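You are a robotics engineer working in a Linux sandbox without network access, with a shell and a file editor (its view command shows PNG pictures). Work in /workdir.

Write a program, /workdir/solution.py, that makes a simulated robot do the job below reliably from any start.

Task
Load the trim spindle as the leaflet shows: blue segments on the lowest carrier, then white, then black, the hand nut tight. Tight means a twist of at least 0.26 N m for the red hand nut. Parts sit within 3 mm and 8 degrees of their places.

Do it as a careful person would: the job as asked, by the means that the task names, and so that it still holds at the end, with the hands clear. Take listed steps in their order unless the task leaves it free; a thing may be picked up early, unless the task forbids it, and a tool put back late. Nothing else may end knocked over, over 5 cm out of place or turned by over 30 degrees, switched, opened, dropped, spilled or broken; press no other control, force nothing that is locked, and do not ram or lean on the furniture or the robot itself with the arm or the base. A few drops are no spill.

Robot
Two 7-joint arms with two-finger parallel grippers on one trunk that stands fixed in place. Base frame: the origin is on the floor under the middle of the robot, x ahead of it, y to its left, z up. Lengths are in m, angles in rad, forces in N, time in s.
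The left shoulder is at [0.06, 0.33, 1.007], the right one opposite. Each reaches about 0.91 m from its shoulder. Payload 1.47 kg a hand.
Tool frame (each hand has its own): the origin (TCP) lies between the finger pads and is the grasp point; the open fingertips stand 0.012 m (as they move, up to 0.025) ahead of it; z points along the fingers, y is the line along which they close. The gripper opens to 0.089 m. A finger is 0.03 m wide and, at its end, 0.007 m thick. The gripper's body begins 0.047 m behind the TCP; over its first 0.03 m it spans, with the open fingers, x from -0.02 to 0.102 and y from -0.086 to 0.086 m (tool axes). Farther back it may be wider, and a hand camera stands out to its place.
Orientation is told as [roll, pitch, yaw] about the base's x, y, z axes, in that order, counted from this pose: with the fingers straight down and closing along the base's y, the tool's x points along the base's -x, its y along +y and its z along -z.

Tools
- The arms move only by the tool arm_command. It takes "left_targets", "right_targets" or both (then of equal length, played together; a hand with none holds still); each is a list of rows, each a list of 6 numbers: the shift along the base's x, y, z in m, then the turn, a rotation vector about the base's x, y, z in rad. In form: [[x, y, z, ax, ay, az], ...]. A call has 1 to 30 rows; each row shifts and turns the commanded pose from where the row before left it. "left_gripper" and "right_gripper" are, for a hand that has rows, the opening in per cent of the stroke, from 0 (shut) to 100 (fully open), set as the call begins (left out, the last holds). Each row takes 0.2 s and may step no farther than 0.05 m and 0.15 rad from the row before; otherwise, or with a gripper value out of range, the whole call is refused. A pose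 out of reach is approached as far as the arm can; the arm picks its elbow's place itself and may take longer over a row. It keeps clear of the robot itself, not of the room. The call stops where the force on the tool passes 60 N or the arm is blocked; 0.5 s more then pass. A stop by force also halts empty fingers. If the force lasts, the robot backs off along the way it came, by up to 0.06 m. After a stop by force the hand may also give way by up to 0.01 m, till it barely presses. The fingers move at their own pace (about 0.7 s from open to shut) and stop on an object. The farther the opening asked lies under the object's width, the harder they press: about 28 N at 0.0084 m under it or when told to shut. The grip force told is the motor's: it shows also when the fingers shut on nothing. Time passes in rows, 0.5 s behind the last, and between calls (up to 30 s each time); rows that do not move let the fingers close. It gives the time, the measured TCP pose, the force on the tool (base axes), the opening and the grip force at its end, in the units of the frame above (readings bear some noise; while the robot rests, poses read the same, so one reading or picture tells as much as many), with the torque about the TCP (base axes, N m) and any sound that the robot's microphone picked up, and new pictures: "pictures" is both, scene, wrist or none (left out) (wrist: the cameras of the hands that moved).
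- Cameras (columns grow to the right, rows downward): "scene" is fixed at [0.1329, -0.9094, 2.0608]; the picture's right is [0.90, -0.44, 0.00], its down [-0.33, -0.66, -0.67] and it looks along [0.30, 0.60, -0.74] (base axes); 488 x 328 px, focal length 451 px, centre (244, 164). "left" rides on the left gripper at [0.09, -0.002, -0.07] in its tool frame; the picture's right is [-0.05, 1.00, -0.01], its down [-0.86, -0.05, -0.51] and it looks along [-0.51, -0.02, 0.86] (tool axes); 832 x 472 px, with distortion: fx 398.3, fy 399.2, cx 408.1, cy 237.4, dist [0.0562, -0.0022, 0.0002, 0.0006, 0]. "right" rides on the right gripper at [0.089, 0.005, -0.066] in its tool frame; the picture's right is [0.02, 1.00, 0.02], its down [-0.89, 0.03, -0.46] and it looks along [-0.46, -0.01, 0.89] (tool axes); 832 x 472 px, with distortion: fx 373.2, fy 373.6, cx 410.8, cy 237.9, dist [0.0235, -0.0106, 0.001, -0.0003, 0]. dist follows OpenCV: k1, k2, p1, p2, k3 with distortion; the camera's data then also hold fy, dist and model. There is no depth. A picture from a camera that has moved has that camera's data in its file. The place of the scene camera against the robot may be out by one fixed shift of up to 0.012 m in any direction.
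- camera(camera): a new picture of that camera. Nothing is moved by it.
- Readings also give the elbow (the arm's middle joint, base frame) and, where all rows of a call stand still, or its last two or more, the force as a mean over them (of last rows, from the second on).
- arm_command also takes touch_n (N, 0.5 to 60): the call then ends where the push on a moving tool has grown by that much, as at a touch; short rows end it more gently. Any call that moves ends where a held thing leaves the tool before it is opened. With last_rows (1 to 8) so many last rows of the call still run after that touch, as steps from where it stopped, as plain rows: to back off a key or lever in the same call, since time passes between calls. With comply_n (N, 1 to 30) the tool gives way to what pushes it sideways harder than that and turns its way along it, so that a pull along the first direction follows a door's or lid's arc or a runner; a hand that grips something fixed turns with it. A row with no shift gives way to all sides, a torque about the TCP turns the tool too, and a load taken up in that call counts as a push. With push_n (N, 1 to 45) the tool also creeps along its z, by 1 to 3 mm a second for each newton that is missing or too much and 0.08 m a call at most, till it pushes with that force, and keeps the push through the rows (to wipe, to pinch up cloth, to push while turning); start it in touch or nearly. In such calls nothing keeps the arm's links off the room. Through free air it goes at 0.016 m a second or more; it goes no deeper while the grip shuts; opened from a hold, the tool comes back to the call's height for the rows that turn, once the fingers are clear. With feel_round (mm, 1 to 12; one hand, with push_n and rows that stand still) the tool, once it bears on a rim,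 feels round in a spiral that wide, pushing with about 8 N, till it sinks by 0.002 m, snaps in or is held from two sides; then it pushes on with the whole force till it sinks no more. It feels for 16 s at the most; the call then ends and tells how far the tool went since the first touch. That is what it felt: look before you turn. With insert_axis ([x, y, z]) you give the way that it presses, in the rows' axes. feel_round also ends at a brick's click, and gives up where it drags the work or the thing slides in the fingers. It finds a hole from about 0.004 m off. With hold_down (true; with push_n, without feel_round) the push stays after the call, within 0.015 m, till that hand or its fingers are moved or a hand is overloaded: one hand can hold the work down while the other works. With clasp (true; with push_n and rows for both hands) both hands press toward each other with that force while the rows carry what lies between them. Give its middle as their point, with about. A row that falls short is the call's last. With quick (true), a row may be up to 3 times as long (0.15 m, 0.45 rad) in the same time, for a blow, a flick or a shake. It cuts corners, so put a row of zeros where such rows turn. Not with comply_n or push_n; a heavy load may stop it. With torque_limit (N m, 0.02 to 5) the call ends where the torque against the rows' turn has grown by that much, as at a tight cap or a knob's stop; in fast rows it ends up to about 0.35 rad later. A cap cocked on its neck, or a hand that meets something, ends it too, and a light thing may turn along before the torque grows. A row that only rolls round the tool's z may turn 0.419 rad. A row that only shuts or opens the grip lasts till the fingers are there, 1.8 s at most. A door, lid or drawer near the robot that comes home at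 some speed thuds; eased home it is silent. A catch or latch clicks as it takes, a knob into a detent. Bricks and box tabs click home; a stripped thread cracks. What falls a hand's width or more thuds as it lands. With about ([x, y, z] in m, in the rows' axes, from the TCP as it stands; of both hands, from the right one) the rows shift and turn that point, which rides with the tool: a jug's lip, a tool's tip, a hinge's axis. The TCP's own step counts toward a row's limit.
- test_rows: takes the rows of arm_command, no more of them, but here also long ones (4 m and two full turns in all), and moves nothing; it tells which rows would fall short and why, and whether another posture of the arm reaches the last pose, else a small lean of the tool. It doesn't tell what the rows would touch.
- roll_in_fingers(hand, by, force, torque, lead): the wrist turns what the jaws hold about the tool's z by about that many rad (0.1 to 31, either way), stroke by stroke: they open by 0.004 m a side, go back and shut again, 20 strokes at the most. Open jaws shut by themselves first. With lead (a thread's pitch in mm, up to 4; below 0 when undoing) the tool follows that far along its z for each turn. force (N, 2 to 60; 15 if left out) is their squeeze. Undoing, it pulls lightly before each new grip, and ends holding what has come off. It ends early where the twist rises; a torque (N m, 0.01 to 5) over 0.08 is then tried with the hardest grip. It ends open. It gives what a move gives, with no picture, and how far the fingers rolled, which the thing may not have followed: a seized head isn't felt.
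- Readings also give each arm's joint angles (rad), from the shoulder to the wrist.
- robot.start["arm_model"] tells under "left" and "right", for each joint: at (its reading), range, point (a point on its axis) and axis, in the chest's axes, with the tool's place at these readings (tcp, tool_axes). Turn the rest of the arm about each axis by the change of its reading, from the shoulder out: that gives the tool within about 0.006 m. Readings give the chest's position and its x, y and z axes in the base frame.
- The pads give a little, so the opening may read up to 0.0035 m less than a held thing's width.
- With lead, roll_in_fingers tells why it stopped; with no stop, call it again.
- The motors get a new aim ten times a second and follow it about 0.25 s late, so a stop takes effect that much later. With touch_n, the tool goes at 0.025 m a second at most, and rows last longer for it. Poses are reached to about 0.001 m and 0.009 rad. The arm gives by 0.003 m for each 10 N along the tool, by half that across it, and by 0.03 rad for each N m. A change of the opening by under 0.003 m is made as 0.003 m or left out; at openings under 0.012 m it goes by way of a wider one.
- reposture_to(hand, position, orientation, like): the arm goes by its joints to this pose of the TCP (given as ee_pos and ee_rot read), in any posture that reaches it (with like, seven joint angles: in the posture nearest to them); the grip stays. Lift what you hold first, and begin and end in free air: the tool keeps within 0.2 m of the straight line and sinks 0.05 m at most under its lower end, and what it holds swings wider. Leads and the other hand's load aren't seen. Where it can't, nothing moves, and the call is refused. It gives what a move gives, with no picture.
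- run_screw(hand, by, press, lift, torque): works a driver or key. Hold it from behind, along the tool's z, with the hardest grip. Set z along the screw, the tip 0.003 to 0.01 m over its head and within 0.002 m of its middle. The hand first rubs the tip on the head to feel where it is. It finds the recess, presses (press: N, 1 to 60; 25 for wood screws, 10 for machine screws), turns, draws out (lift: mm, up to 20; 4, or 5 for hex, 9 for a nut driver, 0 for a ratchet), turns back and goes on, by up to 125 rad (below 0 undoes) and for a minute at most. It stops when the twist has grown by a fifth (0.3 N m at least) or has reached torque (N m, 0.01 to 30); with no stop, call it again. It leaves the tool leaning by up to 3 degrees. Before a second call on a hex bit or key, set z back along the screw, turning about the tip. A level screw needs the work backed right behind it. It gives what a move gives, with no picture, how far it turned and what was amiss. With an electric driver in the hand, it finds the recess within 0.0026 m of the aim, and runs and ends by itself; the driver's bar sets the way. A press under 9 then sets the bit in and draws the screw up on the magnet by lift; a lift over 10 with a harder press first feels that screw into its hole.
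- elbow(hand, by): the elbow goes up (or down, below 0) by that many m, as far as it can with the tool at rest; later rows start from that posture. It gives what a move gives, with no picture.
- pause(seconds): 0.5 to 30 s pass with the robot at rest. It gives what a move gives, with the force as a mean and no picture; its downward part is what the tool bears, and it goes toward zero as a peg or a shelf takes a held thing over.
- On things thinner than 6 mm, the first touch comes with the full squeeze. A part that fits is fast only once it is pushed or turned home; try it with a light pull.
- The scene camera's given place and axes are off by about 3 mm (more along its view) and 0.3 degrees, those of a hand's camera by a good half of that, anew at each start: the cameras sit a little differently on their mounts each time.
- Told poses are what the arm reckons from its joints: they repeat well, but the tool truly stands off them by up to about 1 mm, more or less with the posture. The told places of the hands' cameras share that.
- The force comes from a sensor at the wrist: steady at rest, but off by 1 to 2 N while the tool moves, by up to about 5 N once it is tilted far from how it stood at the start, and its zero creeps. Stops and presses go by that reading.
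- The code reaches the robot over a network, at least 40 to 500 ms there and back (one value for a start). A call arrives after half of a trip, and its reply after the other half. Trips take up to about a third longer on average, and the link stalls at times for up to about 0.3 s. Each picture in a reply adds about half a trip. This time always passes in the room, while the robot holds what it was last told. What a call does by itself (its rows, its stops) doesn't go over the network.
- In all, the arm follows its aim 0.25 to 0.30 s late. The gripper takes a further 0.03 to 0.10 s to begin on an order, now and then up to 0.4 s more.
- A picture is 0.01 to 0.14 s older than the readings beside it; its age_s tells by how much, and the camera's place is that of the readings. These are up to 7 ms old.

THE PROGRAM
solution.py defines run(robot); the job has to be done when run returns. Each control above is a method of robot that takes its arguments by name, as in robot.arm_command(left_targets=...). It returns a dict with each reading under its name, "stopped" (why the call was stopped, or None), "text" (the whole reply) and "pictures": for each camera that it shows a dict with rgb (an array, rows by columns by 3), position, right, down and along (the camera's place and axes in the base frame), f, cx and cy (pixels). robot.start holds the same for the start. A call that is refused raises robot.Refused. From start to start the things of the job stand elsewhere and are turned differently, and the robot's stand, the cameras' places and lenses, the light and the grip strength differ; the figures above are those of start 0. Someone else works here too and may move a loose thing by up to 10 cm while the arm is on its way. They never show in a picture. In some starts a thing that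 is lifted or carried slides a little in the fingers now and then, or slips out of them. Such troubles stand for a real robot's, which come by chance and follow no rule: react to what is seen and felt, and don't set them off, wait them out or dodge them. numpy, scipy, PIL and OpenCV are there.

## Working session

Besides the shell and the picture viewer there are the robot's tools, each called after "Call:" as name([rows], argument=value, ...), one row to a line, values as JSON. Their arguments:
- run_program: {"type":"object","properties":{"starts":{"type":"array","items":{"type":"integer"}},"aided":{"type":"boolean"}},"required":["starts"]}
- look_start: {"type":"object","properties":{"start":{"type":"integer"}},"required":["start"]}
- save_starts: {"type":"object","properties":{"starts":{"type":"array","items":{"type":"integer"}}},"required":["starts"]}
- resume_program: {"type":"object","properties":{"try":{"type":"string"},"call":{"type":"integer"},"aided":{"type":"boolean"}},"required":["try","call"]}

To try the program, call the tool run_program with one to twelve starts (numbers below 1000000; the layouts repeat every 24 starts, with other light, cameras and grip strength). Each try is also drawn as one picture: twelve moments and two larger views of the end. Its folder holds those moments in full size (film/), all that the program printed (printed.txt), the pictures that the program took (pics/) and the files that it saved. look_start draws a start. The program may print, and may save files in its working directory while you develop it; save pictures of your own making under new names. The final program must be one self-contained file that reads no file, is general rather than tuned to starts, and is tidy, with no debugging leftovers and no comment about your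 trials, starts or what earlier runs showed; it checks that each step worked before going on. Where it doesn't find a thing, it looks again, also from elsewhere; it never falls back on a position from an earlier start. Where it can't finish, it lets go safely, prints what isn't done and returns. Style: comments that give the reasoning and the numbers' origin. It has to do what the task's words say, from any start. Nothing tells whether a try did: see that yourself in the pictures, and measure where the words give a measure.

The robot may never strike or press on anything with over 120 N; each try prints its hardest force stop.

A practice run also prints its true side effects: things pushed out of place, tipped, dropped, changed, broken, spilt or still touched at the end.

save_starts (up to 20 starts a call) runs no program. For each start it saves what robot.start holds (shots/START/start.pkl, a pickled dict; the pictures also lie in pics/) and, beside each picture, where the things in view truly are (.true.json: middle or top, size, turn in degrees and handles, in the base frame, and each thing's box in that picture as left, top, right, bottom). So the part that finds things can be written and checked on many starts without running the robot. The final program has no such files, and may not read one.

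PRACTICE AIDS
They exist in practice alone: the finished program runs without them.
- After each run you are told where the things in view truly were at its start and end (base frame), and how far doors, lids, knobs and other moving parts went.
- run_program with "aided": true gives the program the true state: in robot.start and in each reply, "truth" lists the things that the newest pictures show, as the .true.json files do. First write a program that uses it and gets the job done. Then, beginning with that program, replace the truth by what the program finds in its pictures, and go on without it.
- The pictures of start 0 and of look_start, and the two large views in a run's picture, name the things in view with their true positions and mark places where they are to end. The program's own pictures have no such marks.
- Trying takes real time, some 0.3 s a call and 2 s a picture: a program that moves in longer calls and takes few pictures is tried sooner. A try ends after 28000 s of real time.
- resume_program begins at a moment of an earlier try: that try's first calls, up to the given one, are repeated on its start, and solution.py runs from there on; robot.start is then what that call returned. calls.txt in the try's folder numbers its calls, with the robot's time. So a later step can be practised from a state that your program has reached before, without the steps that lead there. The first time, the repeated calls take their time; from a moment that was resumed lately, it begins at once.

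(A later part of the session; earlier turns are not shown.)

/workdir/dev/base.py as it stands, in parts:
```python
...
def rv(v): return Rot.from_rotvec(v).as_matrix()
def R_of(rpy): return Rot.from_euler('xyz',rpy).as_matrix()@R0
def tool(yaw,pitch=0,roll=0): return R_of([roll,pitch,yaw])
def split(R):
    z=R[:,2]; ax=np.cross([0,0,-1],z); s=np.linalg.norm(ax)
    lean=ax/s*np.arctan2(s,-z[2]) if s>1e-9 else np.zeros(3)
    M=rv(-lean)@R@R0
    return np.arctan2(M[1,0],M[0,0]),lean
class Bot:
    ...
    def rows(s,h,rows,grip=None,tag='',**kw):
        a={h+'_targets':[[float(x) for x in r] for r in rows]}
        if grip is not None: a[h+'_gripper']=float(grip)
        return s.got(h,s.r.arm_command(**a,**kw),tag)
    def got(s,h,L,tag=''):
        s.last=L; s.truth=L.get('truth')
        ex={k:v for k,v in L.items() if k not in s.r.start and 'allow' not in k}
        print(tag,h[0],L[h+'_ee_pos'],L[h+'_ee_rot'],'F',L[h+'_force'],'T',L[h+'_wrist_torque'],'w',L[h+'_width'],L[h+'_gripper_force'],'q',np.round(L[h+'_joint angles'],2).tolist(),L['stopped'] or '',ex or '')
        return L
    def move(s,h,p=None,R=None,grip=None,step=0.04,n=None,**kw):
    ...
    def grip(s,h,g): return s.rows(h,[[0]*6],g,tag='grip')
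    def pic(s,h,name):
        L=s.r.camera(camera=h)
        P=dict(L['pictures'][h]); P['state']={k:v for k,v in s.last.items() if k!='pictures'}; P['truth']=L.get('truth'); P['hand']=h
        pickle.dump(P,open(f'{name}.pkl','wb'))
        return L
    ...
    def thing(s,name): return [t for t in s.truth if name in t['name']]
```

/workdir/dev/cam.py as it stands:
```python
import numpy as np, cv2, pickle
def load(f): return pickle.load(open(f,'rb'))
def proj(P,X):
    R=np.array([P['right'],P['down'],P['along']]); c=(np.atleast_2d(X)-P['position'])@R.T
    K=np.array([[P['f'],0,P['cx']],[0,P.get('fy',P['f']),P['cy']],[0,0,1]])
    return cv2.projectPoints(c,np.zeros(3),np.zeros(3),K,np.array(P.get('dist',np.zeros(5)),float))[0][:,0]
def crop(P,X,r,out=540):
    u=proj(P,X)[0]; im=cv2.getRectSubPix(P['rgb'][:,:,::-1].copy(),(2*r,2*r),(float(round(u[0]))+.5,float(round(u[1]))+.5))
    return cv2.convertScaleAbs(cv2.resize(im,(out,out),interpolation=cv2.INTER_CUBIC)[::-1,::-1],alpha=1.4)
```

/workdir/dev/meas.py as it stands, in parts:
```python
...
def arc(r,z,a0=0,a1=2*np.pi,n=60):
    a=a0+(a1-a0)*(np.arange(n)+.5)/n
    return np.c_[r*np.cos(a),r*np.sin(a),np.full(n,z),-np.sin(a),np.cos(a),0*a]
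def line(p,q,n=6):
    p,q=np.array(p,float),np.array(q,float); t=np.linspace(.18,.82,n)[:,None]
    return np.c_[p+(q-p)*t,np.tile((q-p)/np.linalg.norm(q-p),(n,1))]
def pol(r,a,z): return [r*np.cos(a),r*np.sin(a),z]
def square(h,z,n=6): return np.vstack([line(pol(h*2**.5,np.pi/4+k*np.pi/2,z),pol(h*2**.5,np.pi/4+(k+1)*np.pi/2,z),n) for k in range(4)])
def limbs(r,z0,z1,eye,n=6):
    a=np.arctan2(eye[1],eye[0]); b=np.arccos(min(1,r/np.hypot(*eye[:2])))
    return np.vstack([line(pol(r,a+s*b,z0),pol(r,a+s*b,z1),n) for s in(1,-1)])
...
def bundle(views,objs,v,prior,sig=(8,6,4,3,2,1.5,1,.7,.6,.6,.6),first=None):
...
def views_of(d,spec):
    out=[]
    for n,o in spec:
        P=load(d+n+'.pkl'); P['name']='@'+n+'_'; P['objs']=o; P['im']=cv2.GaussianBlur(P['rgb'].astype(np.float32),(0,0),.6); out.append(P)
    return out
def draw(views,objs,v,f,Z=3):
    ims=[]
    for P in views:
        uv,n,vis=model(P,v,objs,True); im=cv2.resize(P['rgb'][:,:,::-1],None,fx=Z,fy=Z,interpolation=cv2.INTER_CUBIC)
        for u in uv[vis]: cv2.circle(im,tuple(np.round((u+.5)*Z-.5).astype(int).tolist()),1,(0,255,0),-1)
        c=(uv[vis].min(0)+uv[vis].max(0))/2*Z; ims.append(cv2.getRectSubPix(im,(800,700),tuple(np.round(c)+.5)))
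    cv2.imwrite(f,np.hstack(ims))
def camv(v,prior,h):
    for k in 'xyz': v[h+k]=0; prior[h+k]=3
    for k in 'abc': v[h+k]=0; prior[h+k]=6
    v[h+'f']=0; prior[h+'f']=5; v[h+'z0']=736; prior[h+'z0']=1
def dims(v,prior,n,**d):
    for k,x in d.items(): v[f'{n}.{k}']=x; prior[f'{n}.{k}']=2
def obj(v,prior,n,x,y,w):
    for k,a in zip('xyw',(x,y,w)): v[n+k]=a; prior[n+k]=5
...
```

View /workdir/dev/m1.png

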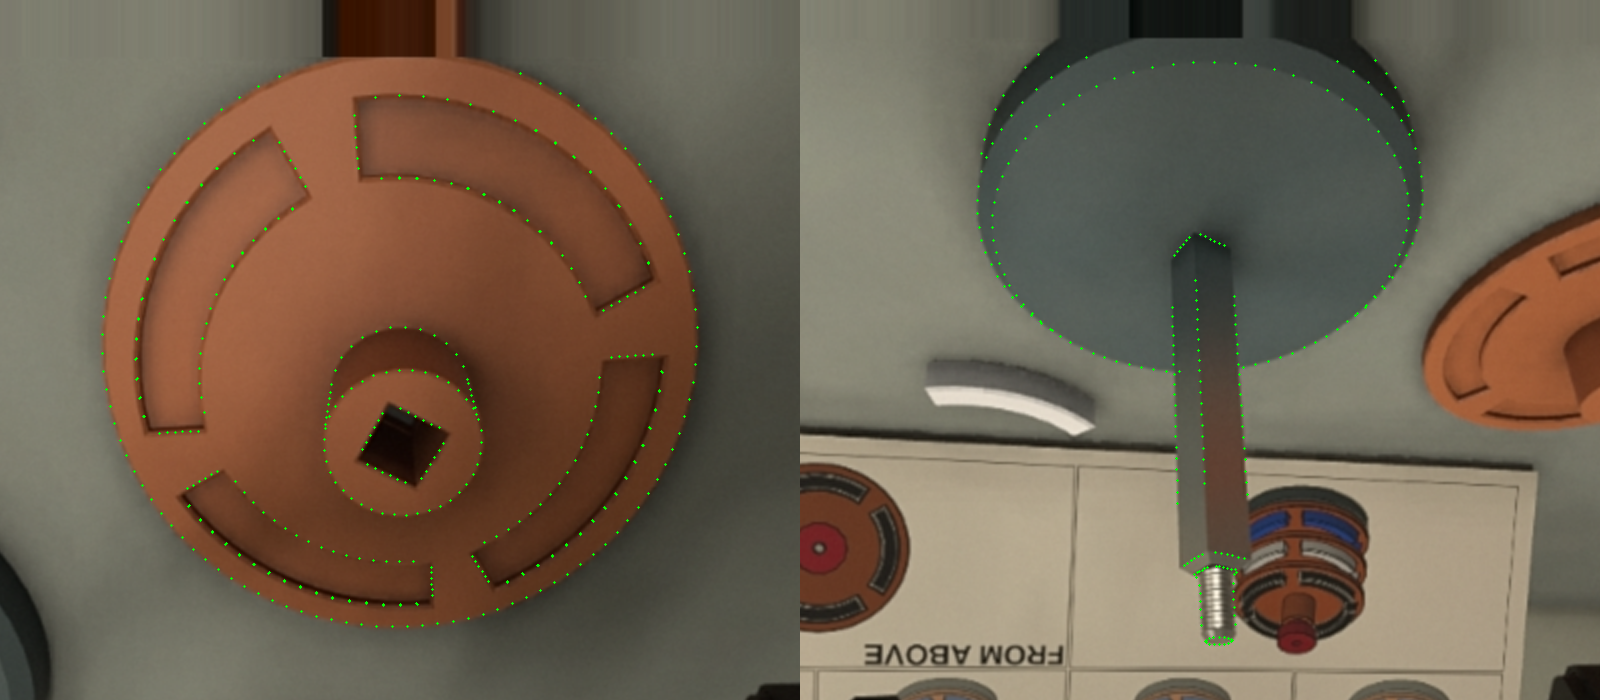

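```bash
cd /workdir/dev; export OMP_NUM_THREADS=1; cat > meas2.py <<'E'
from meas import *
import meas
D='../runs/005_start0/'
v0=pickle.load(open('v_left.pkl','rb'))
v={};pr={}; camv(v,pr,'left'); pr['leftf']=.01
dims(v,pr,'carrier',R=60.8,T=6.4,F=4,rh=14.4,H=31.5,b=6.3,ri=41.4,ro=54.2,ang=37,ang2=38.5,off=0); obj(v,pr,'c',538,324.64,-86.7); pr['carrier.off']=.01
dims(v,pr,'stand',**{k[6:]:x for k,x in v0.items() if k.startswith('stand.')}); obj(v,pr,'s',672.76,231.53,-106.3)
for k in 'xyzabc': v['left'+k]=v0['left'+k]
v['leftz0']=736.4
for k in('T','T1','P','P1','H'): v['stand.'+k]+=.8
V=views_of(D,[(n,'c') for n in 'carA0 carA1 carA2 carA3 carB0 carB1 carB2 carC0'.split()]+[(n,'s') for n in 'stA0 stA1 stA2 stA3 stB0 stB1 st_far'.split()])+views_of('../runs/004_start0/',[(n,'c') for n in('car1','car2')])
O=[('c',carrier),('s',stand)]
bundle(V,O,v,pr,sig=(1.2,1,1,.8,.8,.7,.6,.6,.6,.6)); draw([V[-2],V[7]],O,v,'m1.png',3); pickle.dump(v,open('v_left2.pkl','wb'))
v={};pr={}; camv(v,pr,'right'); pr['rightf']=.01; v['rightz0']=736.4
dims(v,pr,'segment',ri=42.3,ro=53.1,ang=35,c=1,cz=1,H=12.8); dims(v,pr,'nut',R=16.5,H=17,K=7,rh=3.5,rc=11)
def segobj(n,x,y,w):
    a=np.radians(w+90); obj(v,pr,n,x-44*np.cos(a),y-44*np.sin(a),w+90)
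segobj('A',673,-27,-98); segobj('B',602,-177,149); segobj('C',615,-57,94); segobj('D',749,-8,-96); obj(v,pr,'n',676,-110,0)
O=[(n,segment) for n in 'ABCD']+[('n',nut)]
V=views_of(D,[(n,'ABCDn') for n in 'nutA0 nutA1 nutA2 nutA3 nutB0 nutB1'.split()])
# nut from red blobs
A=0;b=0
for P in V:
    im=P['rgb'].astype(float); m=(im[...,0]>3*im[...,1])&(im[...,0]>80); n,l,st,c=cv2.connectedComponentsWithStats(m.astype(np.uint8)); u=c[1+st[1:,4].argmax()]
    r=(u[0]-P['cx'])/P['f']*P['right']+(u[1]-P['cy'])/P['f']*P['down']+P['along']; r/=np.linalg.norm(r); M=np.eye(3)-np.outer(r,r); A=A+M;b=b+M@P['position']
x=np.linalg.solve(A,b); print(x); v['nx'],v['ny']=x[:2]*1e3
p2={k:x for k,x in pr.items() if not k.startswith('segment.')}
bundle(V,O,v,p2,sig=(6,5,4,3,3,2,2,1.5,1))
bundle(V,O,v,pr,sig=(1,1,.8,.8,.7,.6,.6,.6,.6)); draw([V[0],V[5]],O,v,'m2.png',2)
a,b=cv2.imread('m1.png'),cv2.imread('m2.png'); cv2.imwrite('m1.png',np.vstack([a,b]))
# gripper outline in tool axes
def onplane(n,pts,axis):
    P=load(D+n+'.pkl'); R=R_of(P['state']['left_ee_rot']); p=np.array(P['state']['left_ee_pos']); K=np.array([[P['f'],0,P['cx']],[0,P['fy'],P['cy']],[0,0,1]])
    for k,(u,w) in pts.items():
        q=cv2.undistortPoints(np.array([[[831-u,471-w]]],float),K,P['dist'])[0,0]; r=(q[0]*P['right']+q[1]*P['down']+P['along'])@R; e=(P['position']-p)@R
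        print(n,k,np.round((e-r*(e[axis]-np.sign(e[axis])*.013)/r[axis])*1e3))
onplane('gripside',{k:(a,b-472) for k,(a,b) in dict(boxlow=(371,608),boxtop=(371,568),boxin=(394,609),bodylowL=(404,636),bodylowR=(452,636),bodytopL=(388,535),bodytopR=(463,535),camlow=(512,626),camout=(527,605),camin=(492,612),camtop=(508,592),brk=(459,578),tipL=(407,708),tipR=(436,708)).items()},1)
onplane('grip20',{k:(a-832,b) for k,(a,b) in dict(kn=(1198,172),kn2=(1312,174),tip=(1268,237),tip2=(1232,231)).items()},0)
E
python3 meas2.py | grep -v "view offs"
```

```text
[[0.63, 0.44], [0.65, 0.42], [0.61, 0.45], [0.57, 0.44], [0.65, 0.41], [0.67, 0.38], [0.69, 0.35], [0.58, 0.51], [0.63, 0.24], [0.65, 0.24], [0.67, 0.24], [0.67, 0.24], [0.66, 0.22], [0.69, 0.23], [0.67, 0.23], [0.57, 0.47], [0.61, 0.49]]
leftx=0.85(0.16), lefty=-0.80(0.12), leftz=-1.83(0.30), lefta=2.62(0.61), leftb=0.07(0.73), leftc=0.89(1.11), leftf=-0.00(0.01), leftz0=736.88(0.23), carrier.R=60.90(0.11), carrier.T=5.21(0.20), carrier.F=4.51(0.21), carrier.rh=14.52(0.04), carrier.H=30.29(0.21), carrier.b=6.31(0.04), carrier.ri=41.61(0.08), carrier.ro=54.51(0.10), carrier.ang=37.01(0.08), carrier.ang2=38.87(0.10), carrier.off=0.00(0.01), cx=538.03(0.05), cy=324.65(0.05), cw=-86.77(0.08), stand.R=59.15(0.11), stand.R2=55.14(0.10), stand.T1=11.11(0.31), stand.T=15.07(0.28), stand.b=5.94(0.03), stand.b2=4.02(0.08), stand.P1=105.72(0.26), stand.P=107.65(0.27), stand.rs=3.75(0.07), stand.rt=2.91(0.06), stand.H=123.55(0.26), sx=672.76(0.07), sy=231.51(0.06), sw=-106.33(0.40)
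[ 0.67949062 -0.11507589  0.75313835]
[[0.67, 0.68], [0.65, 0.66], [0.64, 0.67], [0.64, 0.7], [0.67, 0.67], [0.68, 0.65]]
rightx=-1.59(0.16), righty=1.24(0.20), rightz=2.65(0.35), righta=4.83(0.97), rightb=0.67(1.57), rightc=-2.98(2.15), rightf=-0.00(0.01), rightz0=736.15(0.30), nut.R=17.55(0.05), nut.H=19.09(0.13), nut.K=8.53(0.30), nut.rh=4.04(0.08), nut.rc=9.46(0.47), Ax=629.56(0.23), Ay=-24.04(0.20), Aw=-8.01(0.20), Bx=626.67(0.20), By=-136.64(0.20), Bw=238.79(0.24), Cx=660.71(0.18), Cy=-56.54(0.19), Cw=183.11(0.27), Dx=701.73(0.29), Dy=-6.88(0.22), Dw=-6.01(0.24), nx=681.11(0.08), ny=-114.90(0.08), nw=0.00(5.00)
[[0.64, 0.39], [0.61, 0.42], [0.58, 0.42], [0.57, 0.43], [0.62, 0.4], [0.65, 0.39]]
rightx=-1.25(0.37), righty=1.05(0.15), rightz=1.33(1.03), righta=4.27(0.68), rightb=-0.88(1.19), rightc=-4.20(1.65), rightf=-0.00(0.01), rightz0=735.91(0.28), segment.ri=44.76(0.42), segment.ro=55.25(0.48), segment.ang=33.86(0.19), segment.c=1.02(0.03), segment.cz=1.39(0.05), segment.H=13.43(0.12), nut.R=17.69(0.13), nut.H=19.66(0.18), nut.K=9.00(0.21), nut.rh=4.08(0.06), nut.rc=9.33(0.29), Ax=627.25(0.47), Ay=-22.78(0.66), Aw=-8.21(0.14), Bx=627.13(0.38), By=-134.98(0.35), Bw=238.81(0.17), Cx=662.50(0.32), Cy=-55.61(0.43), Cw=183.30(0.18), Dx=700.06(0.42), Dy=-5.55(0.78), Dw=-6.13(0.17), nx=681.14(0.08), ny=-114.92(0.07), nw=0.01(5.00)
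gripside boxlow [-52.  13. -76.]
gripside boxtop [ -52.   13. -116.]
gripside boxin [-28.  13. -75.]
gripside bodylowL [-18.  13. -48.]
gripside bodylowR [ 32.  13. -50.]
gripside bodytopL [ -36.   13. -148.]
gripside bodytopR [  40.   13. -150.]
gripside camlow [ 94.  13. -61.]
gripside camout [109.  13. -83.]
gripside camin [ 73.  13. -75.]
gripside camtop [ 89.  13. -96.]
gripside brk [  38.   13. -108.]
gripside tipL [-13.  13.  27.]
gripside tipR [18. 13. 26.]
grip20 kn [ 13.  56. -39.]
grip20 kn2 [ 13. -62. -40.]
grip20 tip [ 13. -18.  27.]
grip20 tip2 [13. 20. 21.]
```

View /workdir/dev/m1.png

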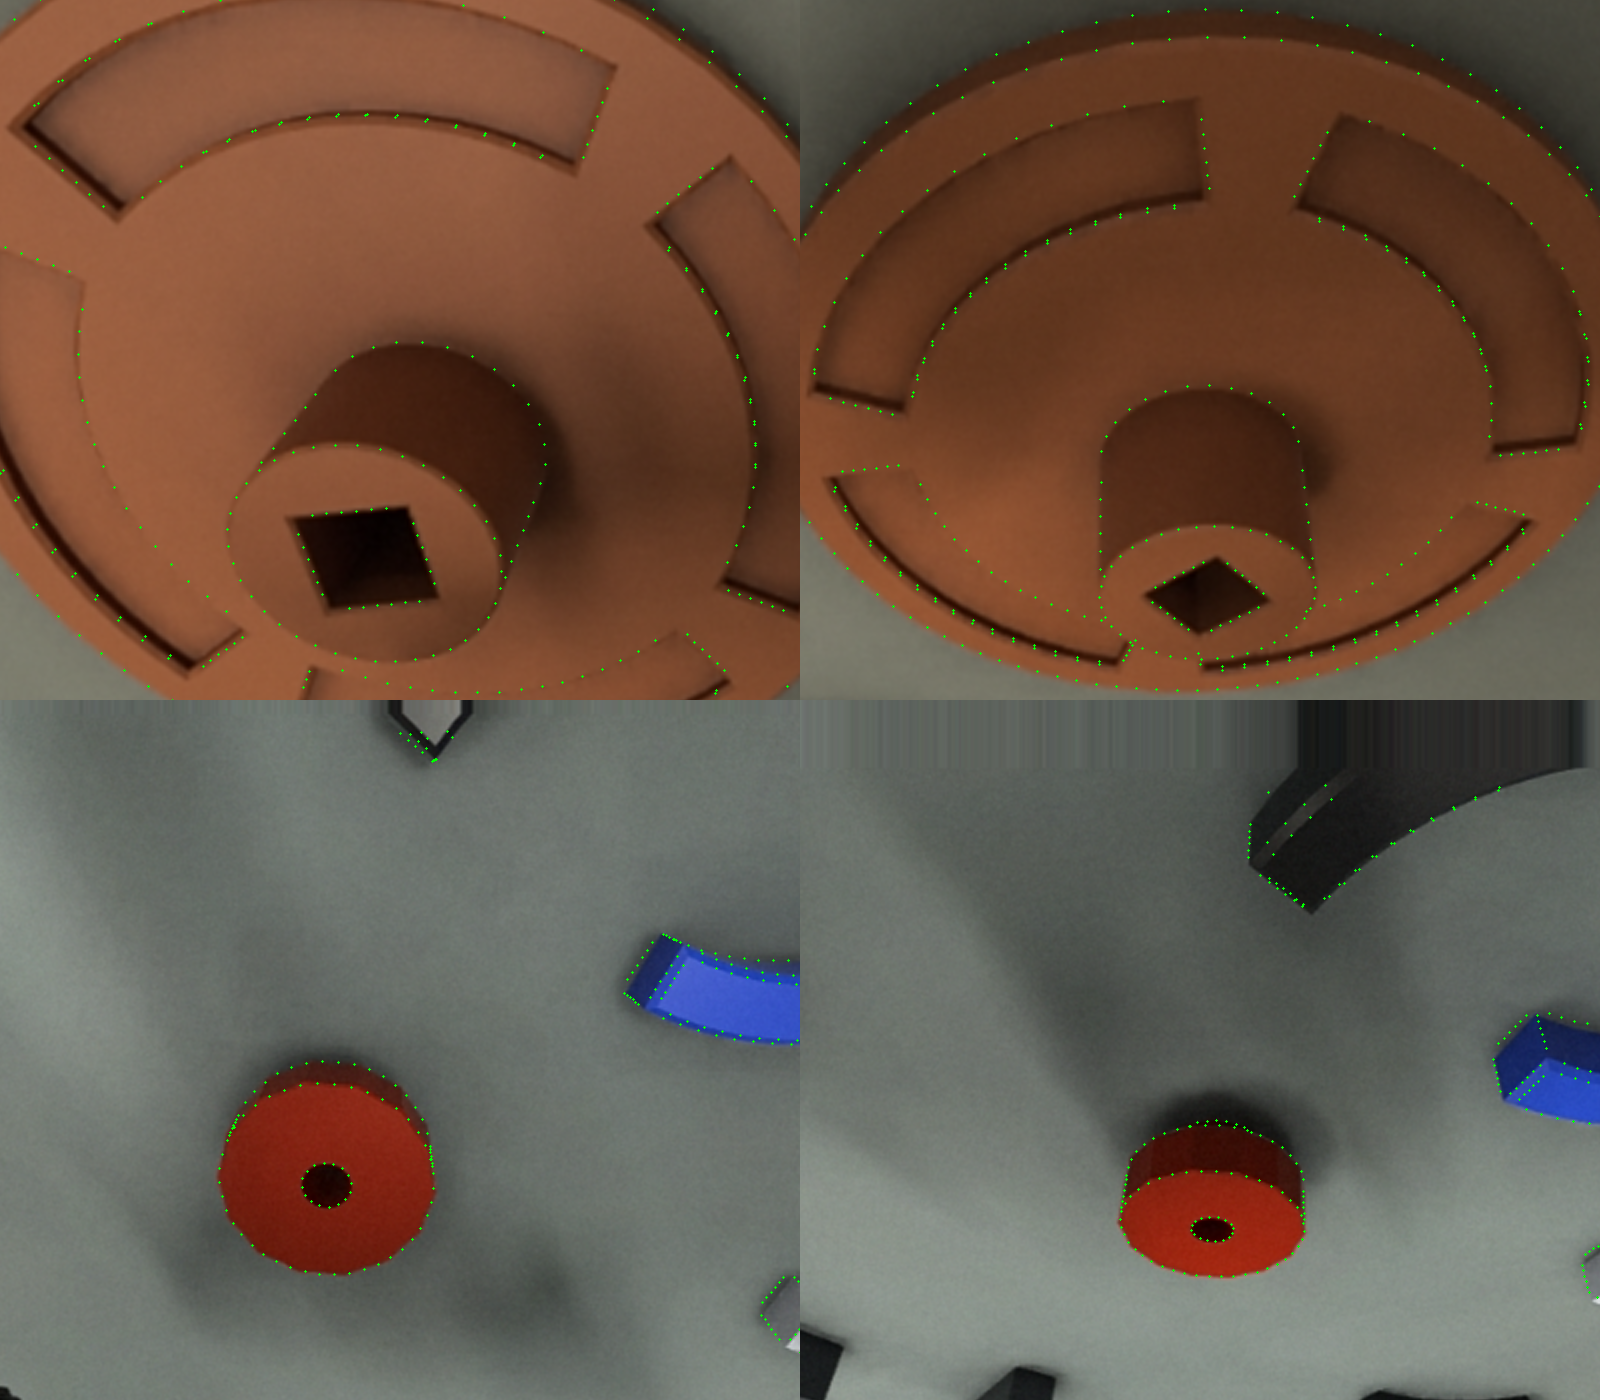

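```bash
cd /workdir/dev; export OMP_NUM_THREADS=1; cat > meas3.py <<'E'
from meas import *
def outline(d,g,z,n=16,turn=0):
    # band of half-width w+g round radius rm, ends on planes at angle sk, e+g from the centre
    sk=np.radians(d['sk']); E=[]; ends=[]
    for r in(d['rm']-d['w']-g,d['rm']+d['w']+g):
        h=sk+np.arcsin((d['e']+g)/r); E.append(arc(r,z,turn-h*.95,turn+h*.95,n)); ends.append((r,h))
    E+=[line(*[pol(r,turn+s*h,z) for r,h in ends]) for s in(1,-1)]
    return E,ends
def band(d,r,a): return np.maximum(abs(r-d['rm'])-d['w'],r*np.sin(abs(a)-np.radians(d['sk']))-d['e'])
def carrier(d,eye):
    E=[arc(d['R'],0,n=100),arc(d['R'],d['T'],n=100),arc(d['rh'],d['T'],n=30),arc(d['rh'],d['H'],n=40),square(d['b'],d['H']),limbs(d['rh'],d['T'],d['H'],eye)]
    for k in range(4):
        for g,z in((d['c'],d['T']),(0,d['T']-d['cz']),(0,d['F'])): E+=outline(d,g,z,16,k*np.pi/2)[0]
    def inside(X):
        r=np.hypot(X[...,0],X[...,1]); z=X[...,2]; a=(np.arctan2(X[...,1],X[...,0])+np.pi/4)%(np.pi/2)-np.pi/4
        return (z>0)&(((r<d['R'])&(z<d['T'])&~((band(d,r,a)<np.interp(z,[d['T']-d['cz'],d['T']],[0,d['c']]))&(z>d['F'])))|((r<d['rh']-.05)&(z<d['H'])))&(abs(X[...,:2]).max(-1)>d['b'])
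    return np.vstack(E),inside
def segment(d,eye):
    H=d['H']; E,ends=outline(d,0,0,20); E+=outline(d,0,H-d['cz'],20)[0]+outline(d,-d['c'],H,20)[0]
    E+=[line(pol(r,s*h,0),pol(r,s*h,H-d['cz'])) for r,h in ends for s in(1,-1)]
    E=np.vstack(E); E[:,0]-=d['rm']-44
    def inside(X):
        x=X[...,0]+d['rm']-44; z=X[...,2]
        return (z>0)&(z<H)&(band(d,np.hypot(x,X[...,1]),np.arctan2(X[...,1],x))<-np.interp(z,[H-d['cz'],H],[0,d['c']]))
    return E,inside
D='../runs/005_start0/'
v0=pickle.load(open('v_left2.pkl','rb'))
v={};pr={}; camv(v,pr,'left'); pr['leftf']=.01
dims(v,pr,'carrier',R=60.9,T=5.9,F=2.9,rh=14.5,H=31,b=6.3,rm=48.1,w=6.2,sk=31,e=4.9,c=1,cz=1); obj(v,pr,'c',538,324.64,-86.7)
dims(v,pr,'stand',**{k[6:]:x for k,x in v0.items() if k.startswith('stand.')}); obj(v,pr,'s',672.76,231.53,-106.3)
for k in 'xyzabc': v['left'+k]=v0['left'+k]
v['leftz0']=736.8
V=views_of(D,[(n,'c') for n in 'carA0 carA1 carA2 carA3 carB0 carB1 carB2 carC0'.split()]+[(n,'s') for n in 'stA0 stA1 stA2 stA3 stB0 stB1 st_far'.split()])+views_of('../runs/004_start0/',[(n,'c') for n in('car1','car2')])
O=[('c',carrier),('s',stand)]
bundle(V,O,v,pr,sig=(.8,.8,.7,.6,.6,.5,.5,.5,.5,.5)); draw([V[-2],V[7]],O,v,'m1.png',3)
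v={};pr={}; camv(v,pr,'right'); pr['rightf']=.01; v['rightz0']=736
for k,x in zip('xyzabc',(-1.25,1.05,1.3,4.3,-.9,-4)): v['right'+k]=x
dims(v,pr,'segment',rm=48.1,w=5.3,sk=31,e=3.8,c=1,cz=1.2,H=12.9); dims(v,pr,'nut',R=17.7,H=19.6,K=9,rh=4.1,rc=10)
def segobj(n,x,y,w):
    a=np.radians(w); obj(v,pr,n,x+6*np.cos(a),y+6*np.sin(a),w)
segobj('A',627.25,-22.8,-8.2); segobj('B',627.1,-135,238.8); segobj('C',662.5,-55.6,183.3); segobj('D',700,-5.5,-6.1); obj(v,pr,'n',681.1,-114.9,0)
O=[(n,segment) for n in 'ABCD']+[('n',nut)]
V=views_of(D,[(n,'ABCDn') for n in 'nutA0 nutA1 nutA2 nutA3 nutB0 nutB1'.split()])+views_of('../runs/004_start0/',[(n,'ABCn') for n in('nut1','seg1')])
bundle(V,O,v,pr,sig=(1.5,1,1,.8,.8,.7,.6,.6,.5,.5))
E
python3 meas3.py | grep -v "view offs"
cd ..; cat dev/base.py > solution.py; cat >> solution.py <<'E'
def fk(m,q):
    R=np.eye(3); t=np.zeros(3); pts=[]
    for a,p,d in zip(m['axis'],m['point'],np.array(q)-m['at']):
        pts.append(R@p+t); Q=rv(np.array(a)*d); t=t+R@(np.array(p)-Q@p); R=R@Q
    return R@m['tcp']+t+[0,0,1.007], R@np.array(m['tool_axes']).T, pts
def run(robot):
    b=Bot(robot); z0=0.7365; h='left'
    for hh,q in (('right',[-0.3,-0.15,0,2.05,0,1.25,-1.5]),('left',[0.1,0.1,0,1.8,0,1.25,-1.5])):
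        p,R,_=fk(robot.start['arm_model'][hh],q); print(p,R[:,2])
        b.got(hh,robot.reposture_to(hand=hh,position=p.tolist(),orientation=[0,0,float(split(R)[0])],like=q),'repost')
    def down(d,t=6,**k): return b.rows(h,[[0,0,-d/10,0,0,0]]*10,touch_n=t,tag='touch',**k)
    G=lambda w: w/0.0888*100
    # stand: lift and carry
    S=np.array([0.6728,0.2315,z0]); sw=np.radians(-106.3+180)
    b.move(h,S+[0,0,0.19],tool(sw),G(0.04)); b.pic(h,'s0'); print(b.thing('stand'))
    st=b.thing('stand')[0]['centre']
    if np.linalg.norm(S[:2]-st[:2])>0.003: S[:2]=st[:2]; b.move(h,S+[0,0,0.19],tool(sw))
    b.move(h,S+[0,0,0.10],tool(sw)); b.grip(h,0); b.pic(h,'s1'); b.move(h,S+[0,0,0.11],tool(sw)); b.got(h,robot.pause(seconds=1),'weigh')
    S=np.array([0.625,0.2,z0]); sw=np.radians(35)
    b.move(h,S+[0,0,0.11],tool(sw)); down(0.012,8); b.got(h,robot.pause(seconds=1),'weigh'); b.grip(h,G(0.03)); S[:2]=b.p(h)[:2]; sw=split(b.R(h))[0]; print(b.thing('stand'))
    b.move(h,S+[0,0,0.19],tool(sw))
    segs={0:[0],1:[],2:[]}
    for lvl,c in enumerate(sorted(b.thing('carrier'),key=lambda t:t['centre'][0])):
        C=np.array([*c['centre'][:2],z0]); cw=np.radians(c['yaw']+180)
        b.move(h,C+[0,0,0.17],tool(cw),G(0.045)); b.move(h,C+[0,0,0.06],tool(cw)); b.pic(h,f'c{lvl}a'); b.move(h,C+[0,0,0.032],tool(cw)); b.grip(h,0); b.pic(h,f'c{lvl}b')
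        b.move(h,C+[0,0,0.17],tool(cw)); b.got(h,robot.pause(seconds=1),'weigh'); b.move(h,S+[0,0,0.165],tool(sw+np.pi/2)); b.pic(h,f'c{lvl}c'); print(b.thing('carrier'),b.thing('stand'))
        L=down(0.05,8); 
        if L['stopped']: L=b.rows(h,[[0]*6]*2,push_n=8,feel_round=4,tag='feel')
        b.pic(h,f'c{lvl}d'); down(b.p(h)[2]-(z0+0.015+0.0315*lvl+0.028),8); b.grip(h,G(0.045)); b.move(h,S+[0,0,0.18]); b.pic(h,f'c{lvl}e'); print(b.thing('carrier'),b.thing('stand'))
        # a segment
        sg=min(b.thing(['blue','black','black'][lvl]),key=lambda t:np.hypot(t['centre'][0]-.06,t['centre'][1]-.33)+t['centre'][2]*20)
        a=np.radians(sg['yaw']+90); u=np.array([np.cos(a),np.sin(a),0]); P=np.array([*sg['centre'][:2],z0])
        lean=-0.15 if lvl==0 else 0
        def tcp(P,a,dz):
            R=tool(a+np.pi,lean); return P+[0,0,0.005+dz]-R@[-0.006,0,0.020],R
        b.move(h,*tcp(P,a,0.15),G(0.076)); b.move(h,*tcp(P,a,0.03)); b.pic(h,f'g{lvl}a'); b.move(h,*tcp(P,a,0)); b.grip(h,0); b.pic(h,f'g{lvl}b'); b.move(h,*tcp(P,a,0.14)); 
        a=sw+np.pi+lvl*np.pi/2; P=S+0.0435*np.array([np.cos(a),np.sin(a),0])+[0,0,0.018+0.0315*lvl]
        b.move(h,*tcp(P,a,0.13-0.03*lvl)); b.move(h,*tcp(P,a,0.012),touch_n=8); b.pic(h,f'g{lvl}c'); print(tcp(P,a,0)[0]); down(0.016,4); b.pic(h,f'g{lvl}d'); b.grip(h,G(0.069)); b.move(h,*tcp(P,a,0.03)); b.pic(h,f'g{lvl}e'); b.move(h,*tcp(P,a,0.13-0.03*lvl))
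        print(P,np.degrees(a)-90,[t for t in b.thing('segment') if t['centre'][2]>0.75])
    # nut by the right hand to the middle
    b.move(h,[0.5,0.33,z0+0.2],tool(1.5)); h='right'
    N=np.array([0.6811,-0.1149,z0]); R=tool(-1.0)
    b.move(h,N+[0,0,0.12],R,G(0.05)); b.move(h,N+[0,0,0.031],R); b.grip(h,0); b.pic(h,'n0'); b.move(h,N+[0,0,0.07],R); N=np.array([0.54,0.06,z0]); b.move(h,N+[0,0,0.07],R); b.move(h,N+[0,0,0.037],R); down(0.01,4); b.grip(h,G(0.05)); N[:2]=b.p(h)[:2]
    b.move(h,N+[0,0,0.15],R)
    for w in (0.0888,0.076,0.062,0.045,0.03,0.012):
        b.move(h,[0.58,-0.11,z0+0.07],R,G(w)); b.move(h,[0.58,-0.11,z0+0.03],R); down(0.02,3); b.move(h,[0.58,-0.11,z0+0.07],R)
    b.move(h,[0.45,-0.4,z0+0.25],R); h='left'; R=tool(1.5)
    b.move(h,N+[0,0,0.2],R,G(0.05)); b.move(h,N+[0,0,0.031],R); b.grip(h,0); b.pic(h,'n1'); b.move(h,N+[0,0,0.17],R); b.move(h,S+[0,0,0.165],R); b.pic(h,'n2'); down(0.02,3); b.pic(h,'n3')
    b.rows(h,[[0]*6]*2,push_n=6,feel_round=3,tag='feel'); b.pic(h,'n4')
    for i in range(5):
        L=b.got(h,robot.roll_in_fingers(hand=h,by=25,lead=1.25,torque=0.35),'roll'); print(b.thing('stand')); b.pic(h,f'n5{i}')
        if 'twist' in L['text']: break
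    print(L['text'])
    b.move(h,S+[0,0,0.2]); b.pic(h,'n6')
E
```

```text
[[0.56, 0.42], [0.59, 0.4], [0.56, 0.43], [0.53, 0.44], [0.57, 0.46], [0.59, 0.42], [0.61, 0.42], [0.49, 0.42], [0.62, 0.23], [0.64, 0.22], [0.67, 0.23], [0.66, 0.24], [0.65, 0.22], [0.69, 0.21], [0.66, 0.22], [0.56, 0.45], [0.57, 0.45]]
leftx=0.90(0.15), lefty=-0.82(0.10), leftz=-1.81(0.28), lefta=2.88(0.52), leftb=-0.04(0.64), leftc=1.07(0.98), leftf=-0.00(0.01), leftz0=736.47(0.21), carrier.R=60.75(0.10), carrier.T=6.11(0.18), carrier.F=2.67(0.18), carrier.rh=14.54(0.03), carrier.H=30.66(0.19), carrier.b=6.31(0.03), carrier.rm=47.96(0.08), carrier.w=6.43(0.02), carrier.sk=31.45(0.34), carrier.e=5.26(0.28), carrier.c=0.22(0.02), carrier.cz=1.10(0.06), cx=538.03(0.05), cy=324.67(0.05), cw=-86.77(0.07), stand.R=59.13(0.10), stand.R2=55.15(0.09), stand.T1=11.54(0.27), stand.T=15.45(0.25), stand.b=5.94(0.02), stand.b2=4.03(0.07), stand.P1=106.09(0.23), stand.P=108.01(0.24), stand.rs=3.76(0.06), stand.rt=2.91(0.05), stand.H=123.92(0.23), sx=672.77(0.06), sy=231.51(0.06), sw=-106.34(0.34)
[[0.62, 0.32], [0.6, 0.36], [0.56, 0.37], [0.54, 0.38], [0.61, 0.33], [0.62, 0.35], [0.18, 0.58], [0.36, 0.57]]
rightx=-0.24(0.12), righty=1.19(0.11), rightz=-1.21(0.33), righta=4.72(0.55), rightb=-0.47(0.72), rightc=-4.86(0.91), rightf=0.00(0.01), rightz0=735.76(0.28), segment.rm=50.83(0.25), segment.w=5.36(0.02), segment.sk=31.53(0.33), segment.e=2.09(0.28), segment.c=1.06(0.02), segment.cz=1.37(0.04), segment.H=13.73(0.06), nut.R=18.05(0.04), nut.H=20.08(0.09), nut.K=9.12(0.15), nut.rh=4.16(0.04), nut.rc=9.42(0.20), Ax=633.33(0.12), Ay=-22.04(0.14), Aw=-8.34(0.09), Bx=622.72(0.12), By=-141.46(0.12), Bw=238.68(0.11), Cx=655.30(0.11), Cy=-54.91(0.12), Cw=183.36(0.13), Dx=707.63(0.19), Dy=-4.26(0.19), Dw=-6.24(0.13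), nx=681.29(0.06), ny=-115.03(0.06), nw=0.00(5.00)
```

Call:
run_program(starts=[0], aided=true)

```text
start 0: the program ran to its end; ended at 399 s after 165 calls; force stops 1, the hardest at 99 N; side effects: none; picture: runs/006_start0/film.png
truly, at the start (base frame, m): spindle stand middle [0.673, 0.232, 0.798], turned -106.0 degrees; trim carrier middle [0.538, 0.325, 0.752], turned -87.0 degrees; blue trim segment middle [0.53, 0.211, 0.743], turned -163.0 degrees; blue trim segment middle [0.602, -0.177, 0.743], turned 149.0 degrees; blue trim segment middle [0.527, -0.047, 0.743], turned 59.0 degrees; blue trim segment middle [0.673, -0.027, 0.743], turned -98.0 degrees; trim carrier middle [0.689, 0.382, 0.752], turned -68.0 degrees; white trim segment middle [0.676, 0.074, 0.743], turned -120.0 degrees; white trim segment middle [0.768, 0.188, 0.743], turned 78.0 degrees; white trim segment middle [0.775, 0.067, 0.743], turned 102.0 degrees; white trim segment middle [0.749, -0.008, 0.743], turned -96.0 degrees; trim carrier middle [0.627, 0.506, 0.752], turned -72.0 degrees; black trim segment middle [0.623, 0.068, 0.743], turned 92.0 degrees; black trim segment middle [0.516, 0.074, 0.743], turned 108.0 degrees; black trim segment middle [0.831, -0.079, 0.743], turned -108.0 degrees; black trim segment middle [0.615, -0.057, 0.743], turned 94.0 degrees
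truly, at the end (base frame, m): spindle stand middle [0.625, 0.2, 0.798], turned -148.0 degrees; trim carrier middle [0.624, 0.2, 0.768], turned -57.0 degrees; blue trim segment middle [0.53, 0.211, 0.743], turned -163.0 degrees; blue trim segment middle [0.602, -0.177, 0.743], turned 149.0 degrees; trim carrier middle [0.625, 0.2, 0.831], turned -58.0 degrees; white trim segment middle [0.676, 0.074, 0.743], turned -120.0 degrees; white trim segment middle [0.768, 0.188, 0.743], turned 78.0 degrees; white trim segment middle [0.775, 0.067, 0.743], turned 102.0 degrees; white trim segment middle [0.749, -0.008, 0.743], turned -96.0 degrees; trim carrier middle [0.625, 0.2, 0.799], turned -58.0 degrees; black trim segment middle [0.624, 0.073, 0.743], turned 93.0 degrees; black trim segment middle [0.831, -0.079, 0.743], turned -108.0 degrees; red hand nut middle [0.625, 0.2, 0.856], turned -121.0 degrees; leaflet middle [0.9, 0.227, 0.868], turned -84.0 degrees; runner block middle [0.642, -0.257, 0.747], turned -77.0 degrees; cavity insert middle [0.709, -0.36, 0.747], turned 11.0 degrees
from two sides; the commanded pose is now the measured one {'left_mean force': [-1.99, 0.5, 3.99], 'right_mean force': [0.29, 0.9, 0.1], 'the left tool went since the first touch': [-0.0013, -0.0001, -0.0069], 'stops so far': '1, the hardest at 99 N', 'stopped in row 2 (left hand)': 'it sank and bears again, or is held from two sides; the commanded pose is now the measured one'}
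roll l [0.6248, 0.2, 0.8826] [-0.005, 0.007, 0.096] F [0.3, 0.3, 0.2] T [-0.05, 0.06, 0.0] w 0.0552 0.0 q [-0.16, 0.49, 0.47, 1.68, -0.24, 1.03, -2.67]  {'left_mean force': [0.32, 0.19, 0.13], 'right_mean force': [0.45, 0.51, 0.22], 'stops so far': '1, the hardest at 99 N', 'fingers rolled': 17.104, 'strokes': 6}
[{'name': 'spindle stand', 'centre': [0.625, 0.2, 0.798], 'size': [0.118, 0.118, 0.124], 'yaw': -144.0, 'tilt': 0, 'foot_top_z': [0.736, 0.86]}]
roll l [0.6249, 0.2, 0.8809] [0.009, 0.007, 1.288] F [0.4, 0.2, -0.1] T [-0.04, 0.09, 0.0] w 0.0555 0.2 q [-0.05, 0.48, 0.33, 1.68, -0.17, 1.02, -1.52] the twist at the wrist rose to the torque asked for {'left_mean force': [0.55, 0.22, -0.15], 'right_mean force': [0.52, 0.02, 0.11], 'stops so far': '1, the hardest at 99 N', 'fingers rolled': 15.167, 'strokes': 7}
[{'name': 'spindle stand', 'centre': [0.625, 0.2, 0.798], 'size': [0.118, 0.118, 0.124], 'yaw': -148.0, 'tilt': 0, 'foot_top_z': [0.736, 0.86]}]
clock: 397.4
left_ee_pos: [0.6249, 0.2, 0.8809]
left_ee_rot: [0.009, 0.007, 1.288]
left_force: [0.4, 0.2, -0.1]
left_mean force: [0.55, 0.22, -0.15]
left_wrist_torque: [-0.04, 0.09, 0.0]
left_width: 0.0555
left_gripper_force: 0.2
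left_joint angles: [-0.052, 0.475, 0.332, 1.682, -0.168, 1.023, -1.52]
left_elbow: [0.2389, 0.3221, 1.2448]
right_ee_pos: [0.4507, -0.3999, 0.9864]
right_ee_rot: [0.001, 0.0, -1.0]
right_force: [0.5, 0.0, 0.2]
right_mean force: [0.52, 0.02, 0.11]
right_wrist_torque: [0.01, 0.09, 0.0]
right_width: 0.0116
right_gripper_force: 0.1
right_joint angles: [-0.314, -0.258, 0.124, 2.251, 0.037, 1.145, -2.351]
right_elbow: [0.039, -0.316, 1.304]
chest position: [0.0001, 0.0001, 1.0069]
chest axes: [[1.0, 0.0, 0.0], [0.0, 1.0, 0.0], [0.0, 0.0, 1.0]]
stops so far: 1, the hardest at 99 N
fingers rolled: 15.167
strokes: 7
stopped: the twist at the wrist rose to the torque asked for
 l [0.6258, 0.1996, 0.9368] [0.009, 0.007, 1.288] F [0.5, 0.2, -0.1] T [-0.03, 0.08, 0.0] w 0.0555 0.0 q [-0.06, 0.42, 0.34, 1.6, -0.14, 1.16, -1.54]  {'stops so far': '1, the hardest at 99 N'}
      err mm [-0.3 -0.4  0.3] mrad [0. 0. 0.]
```

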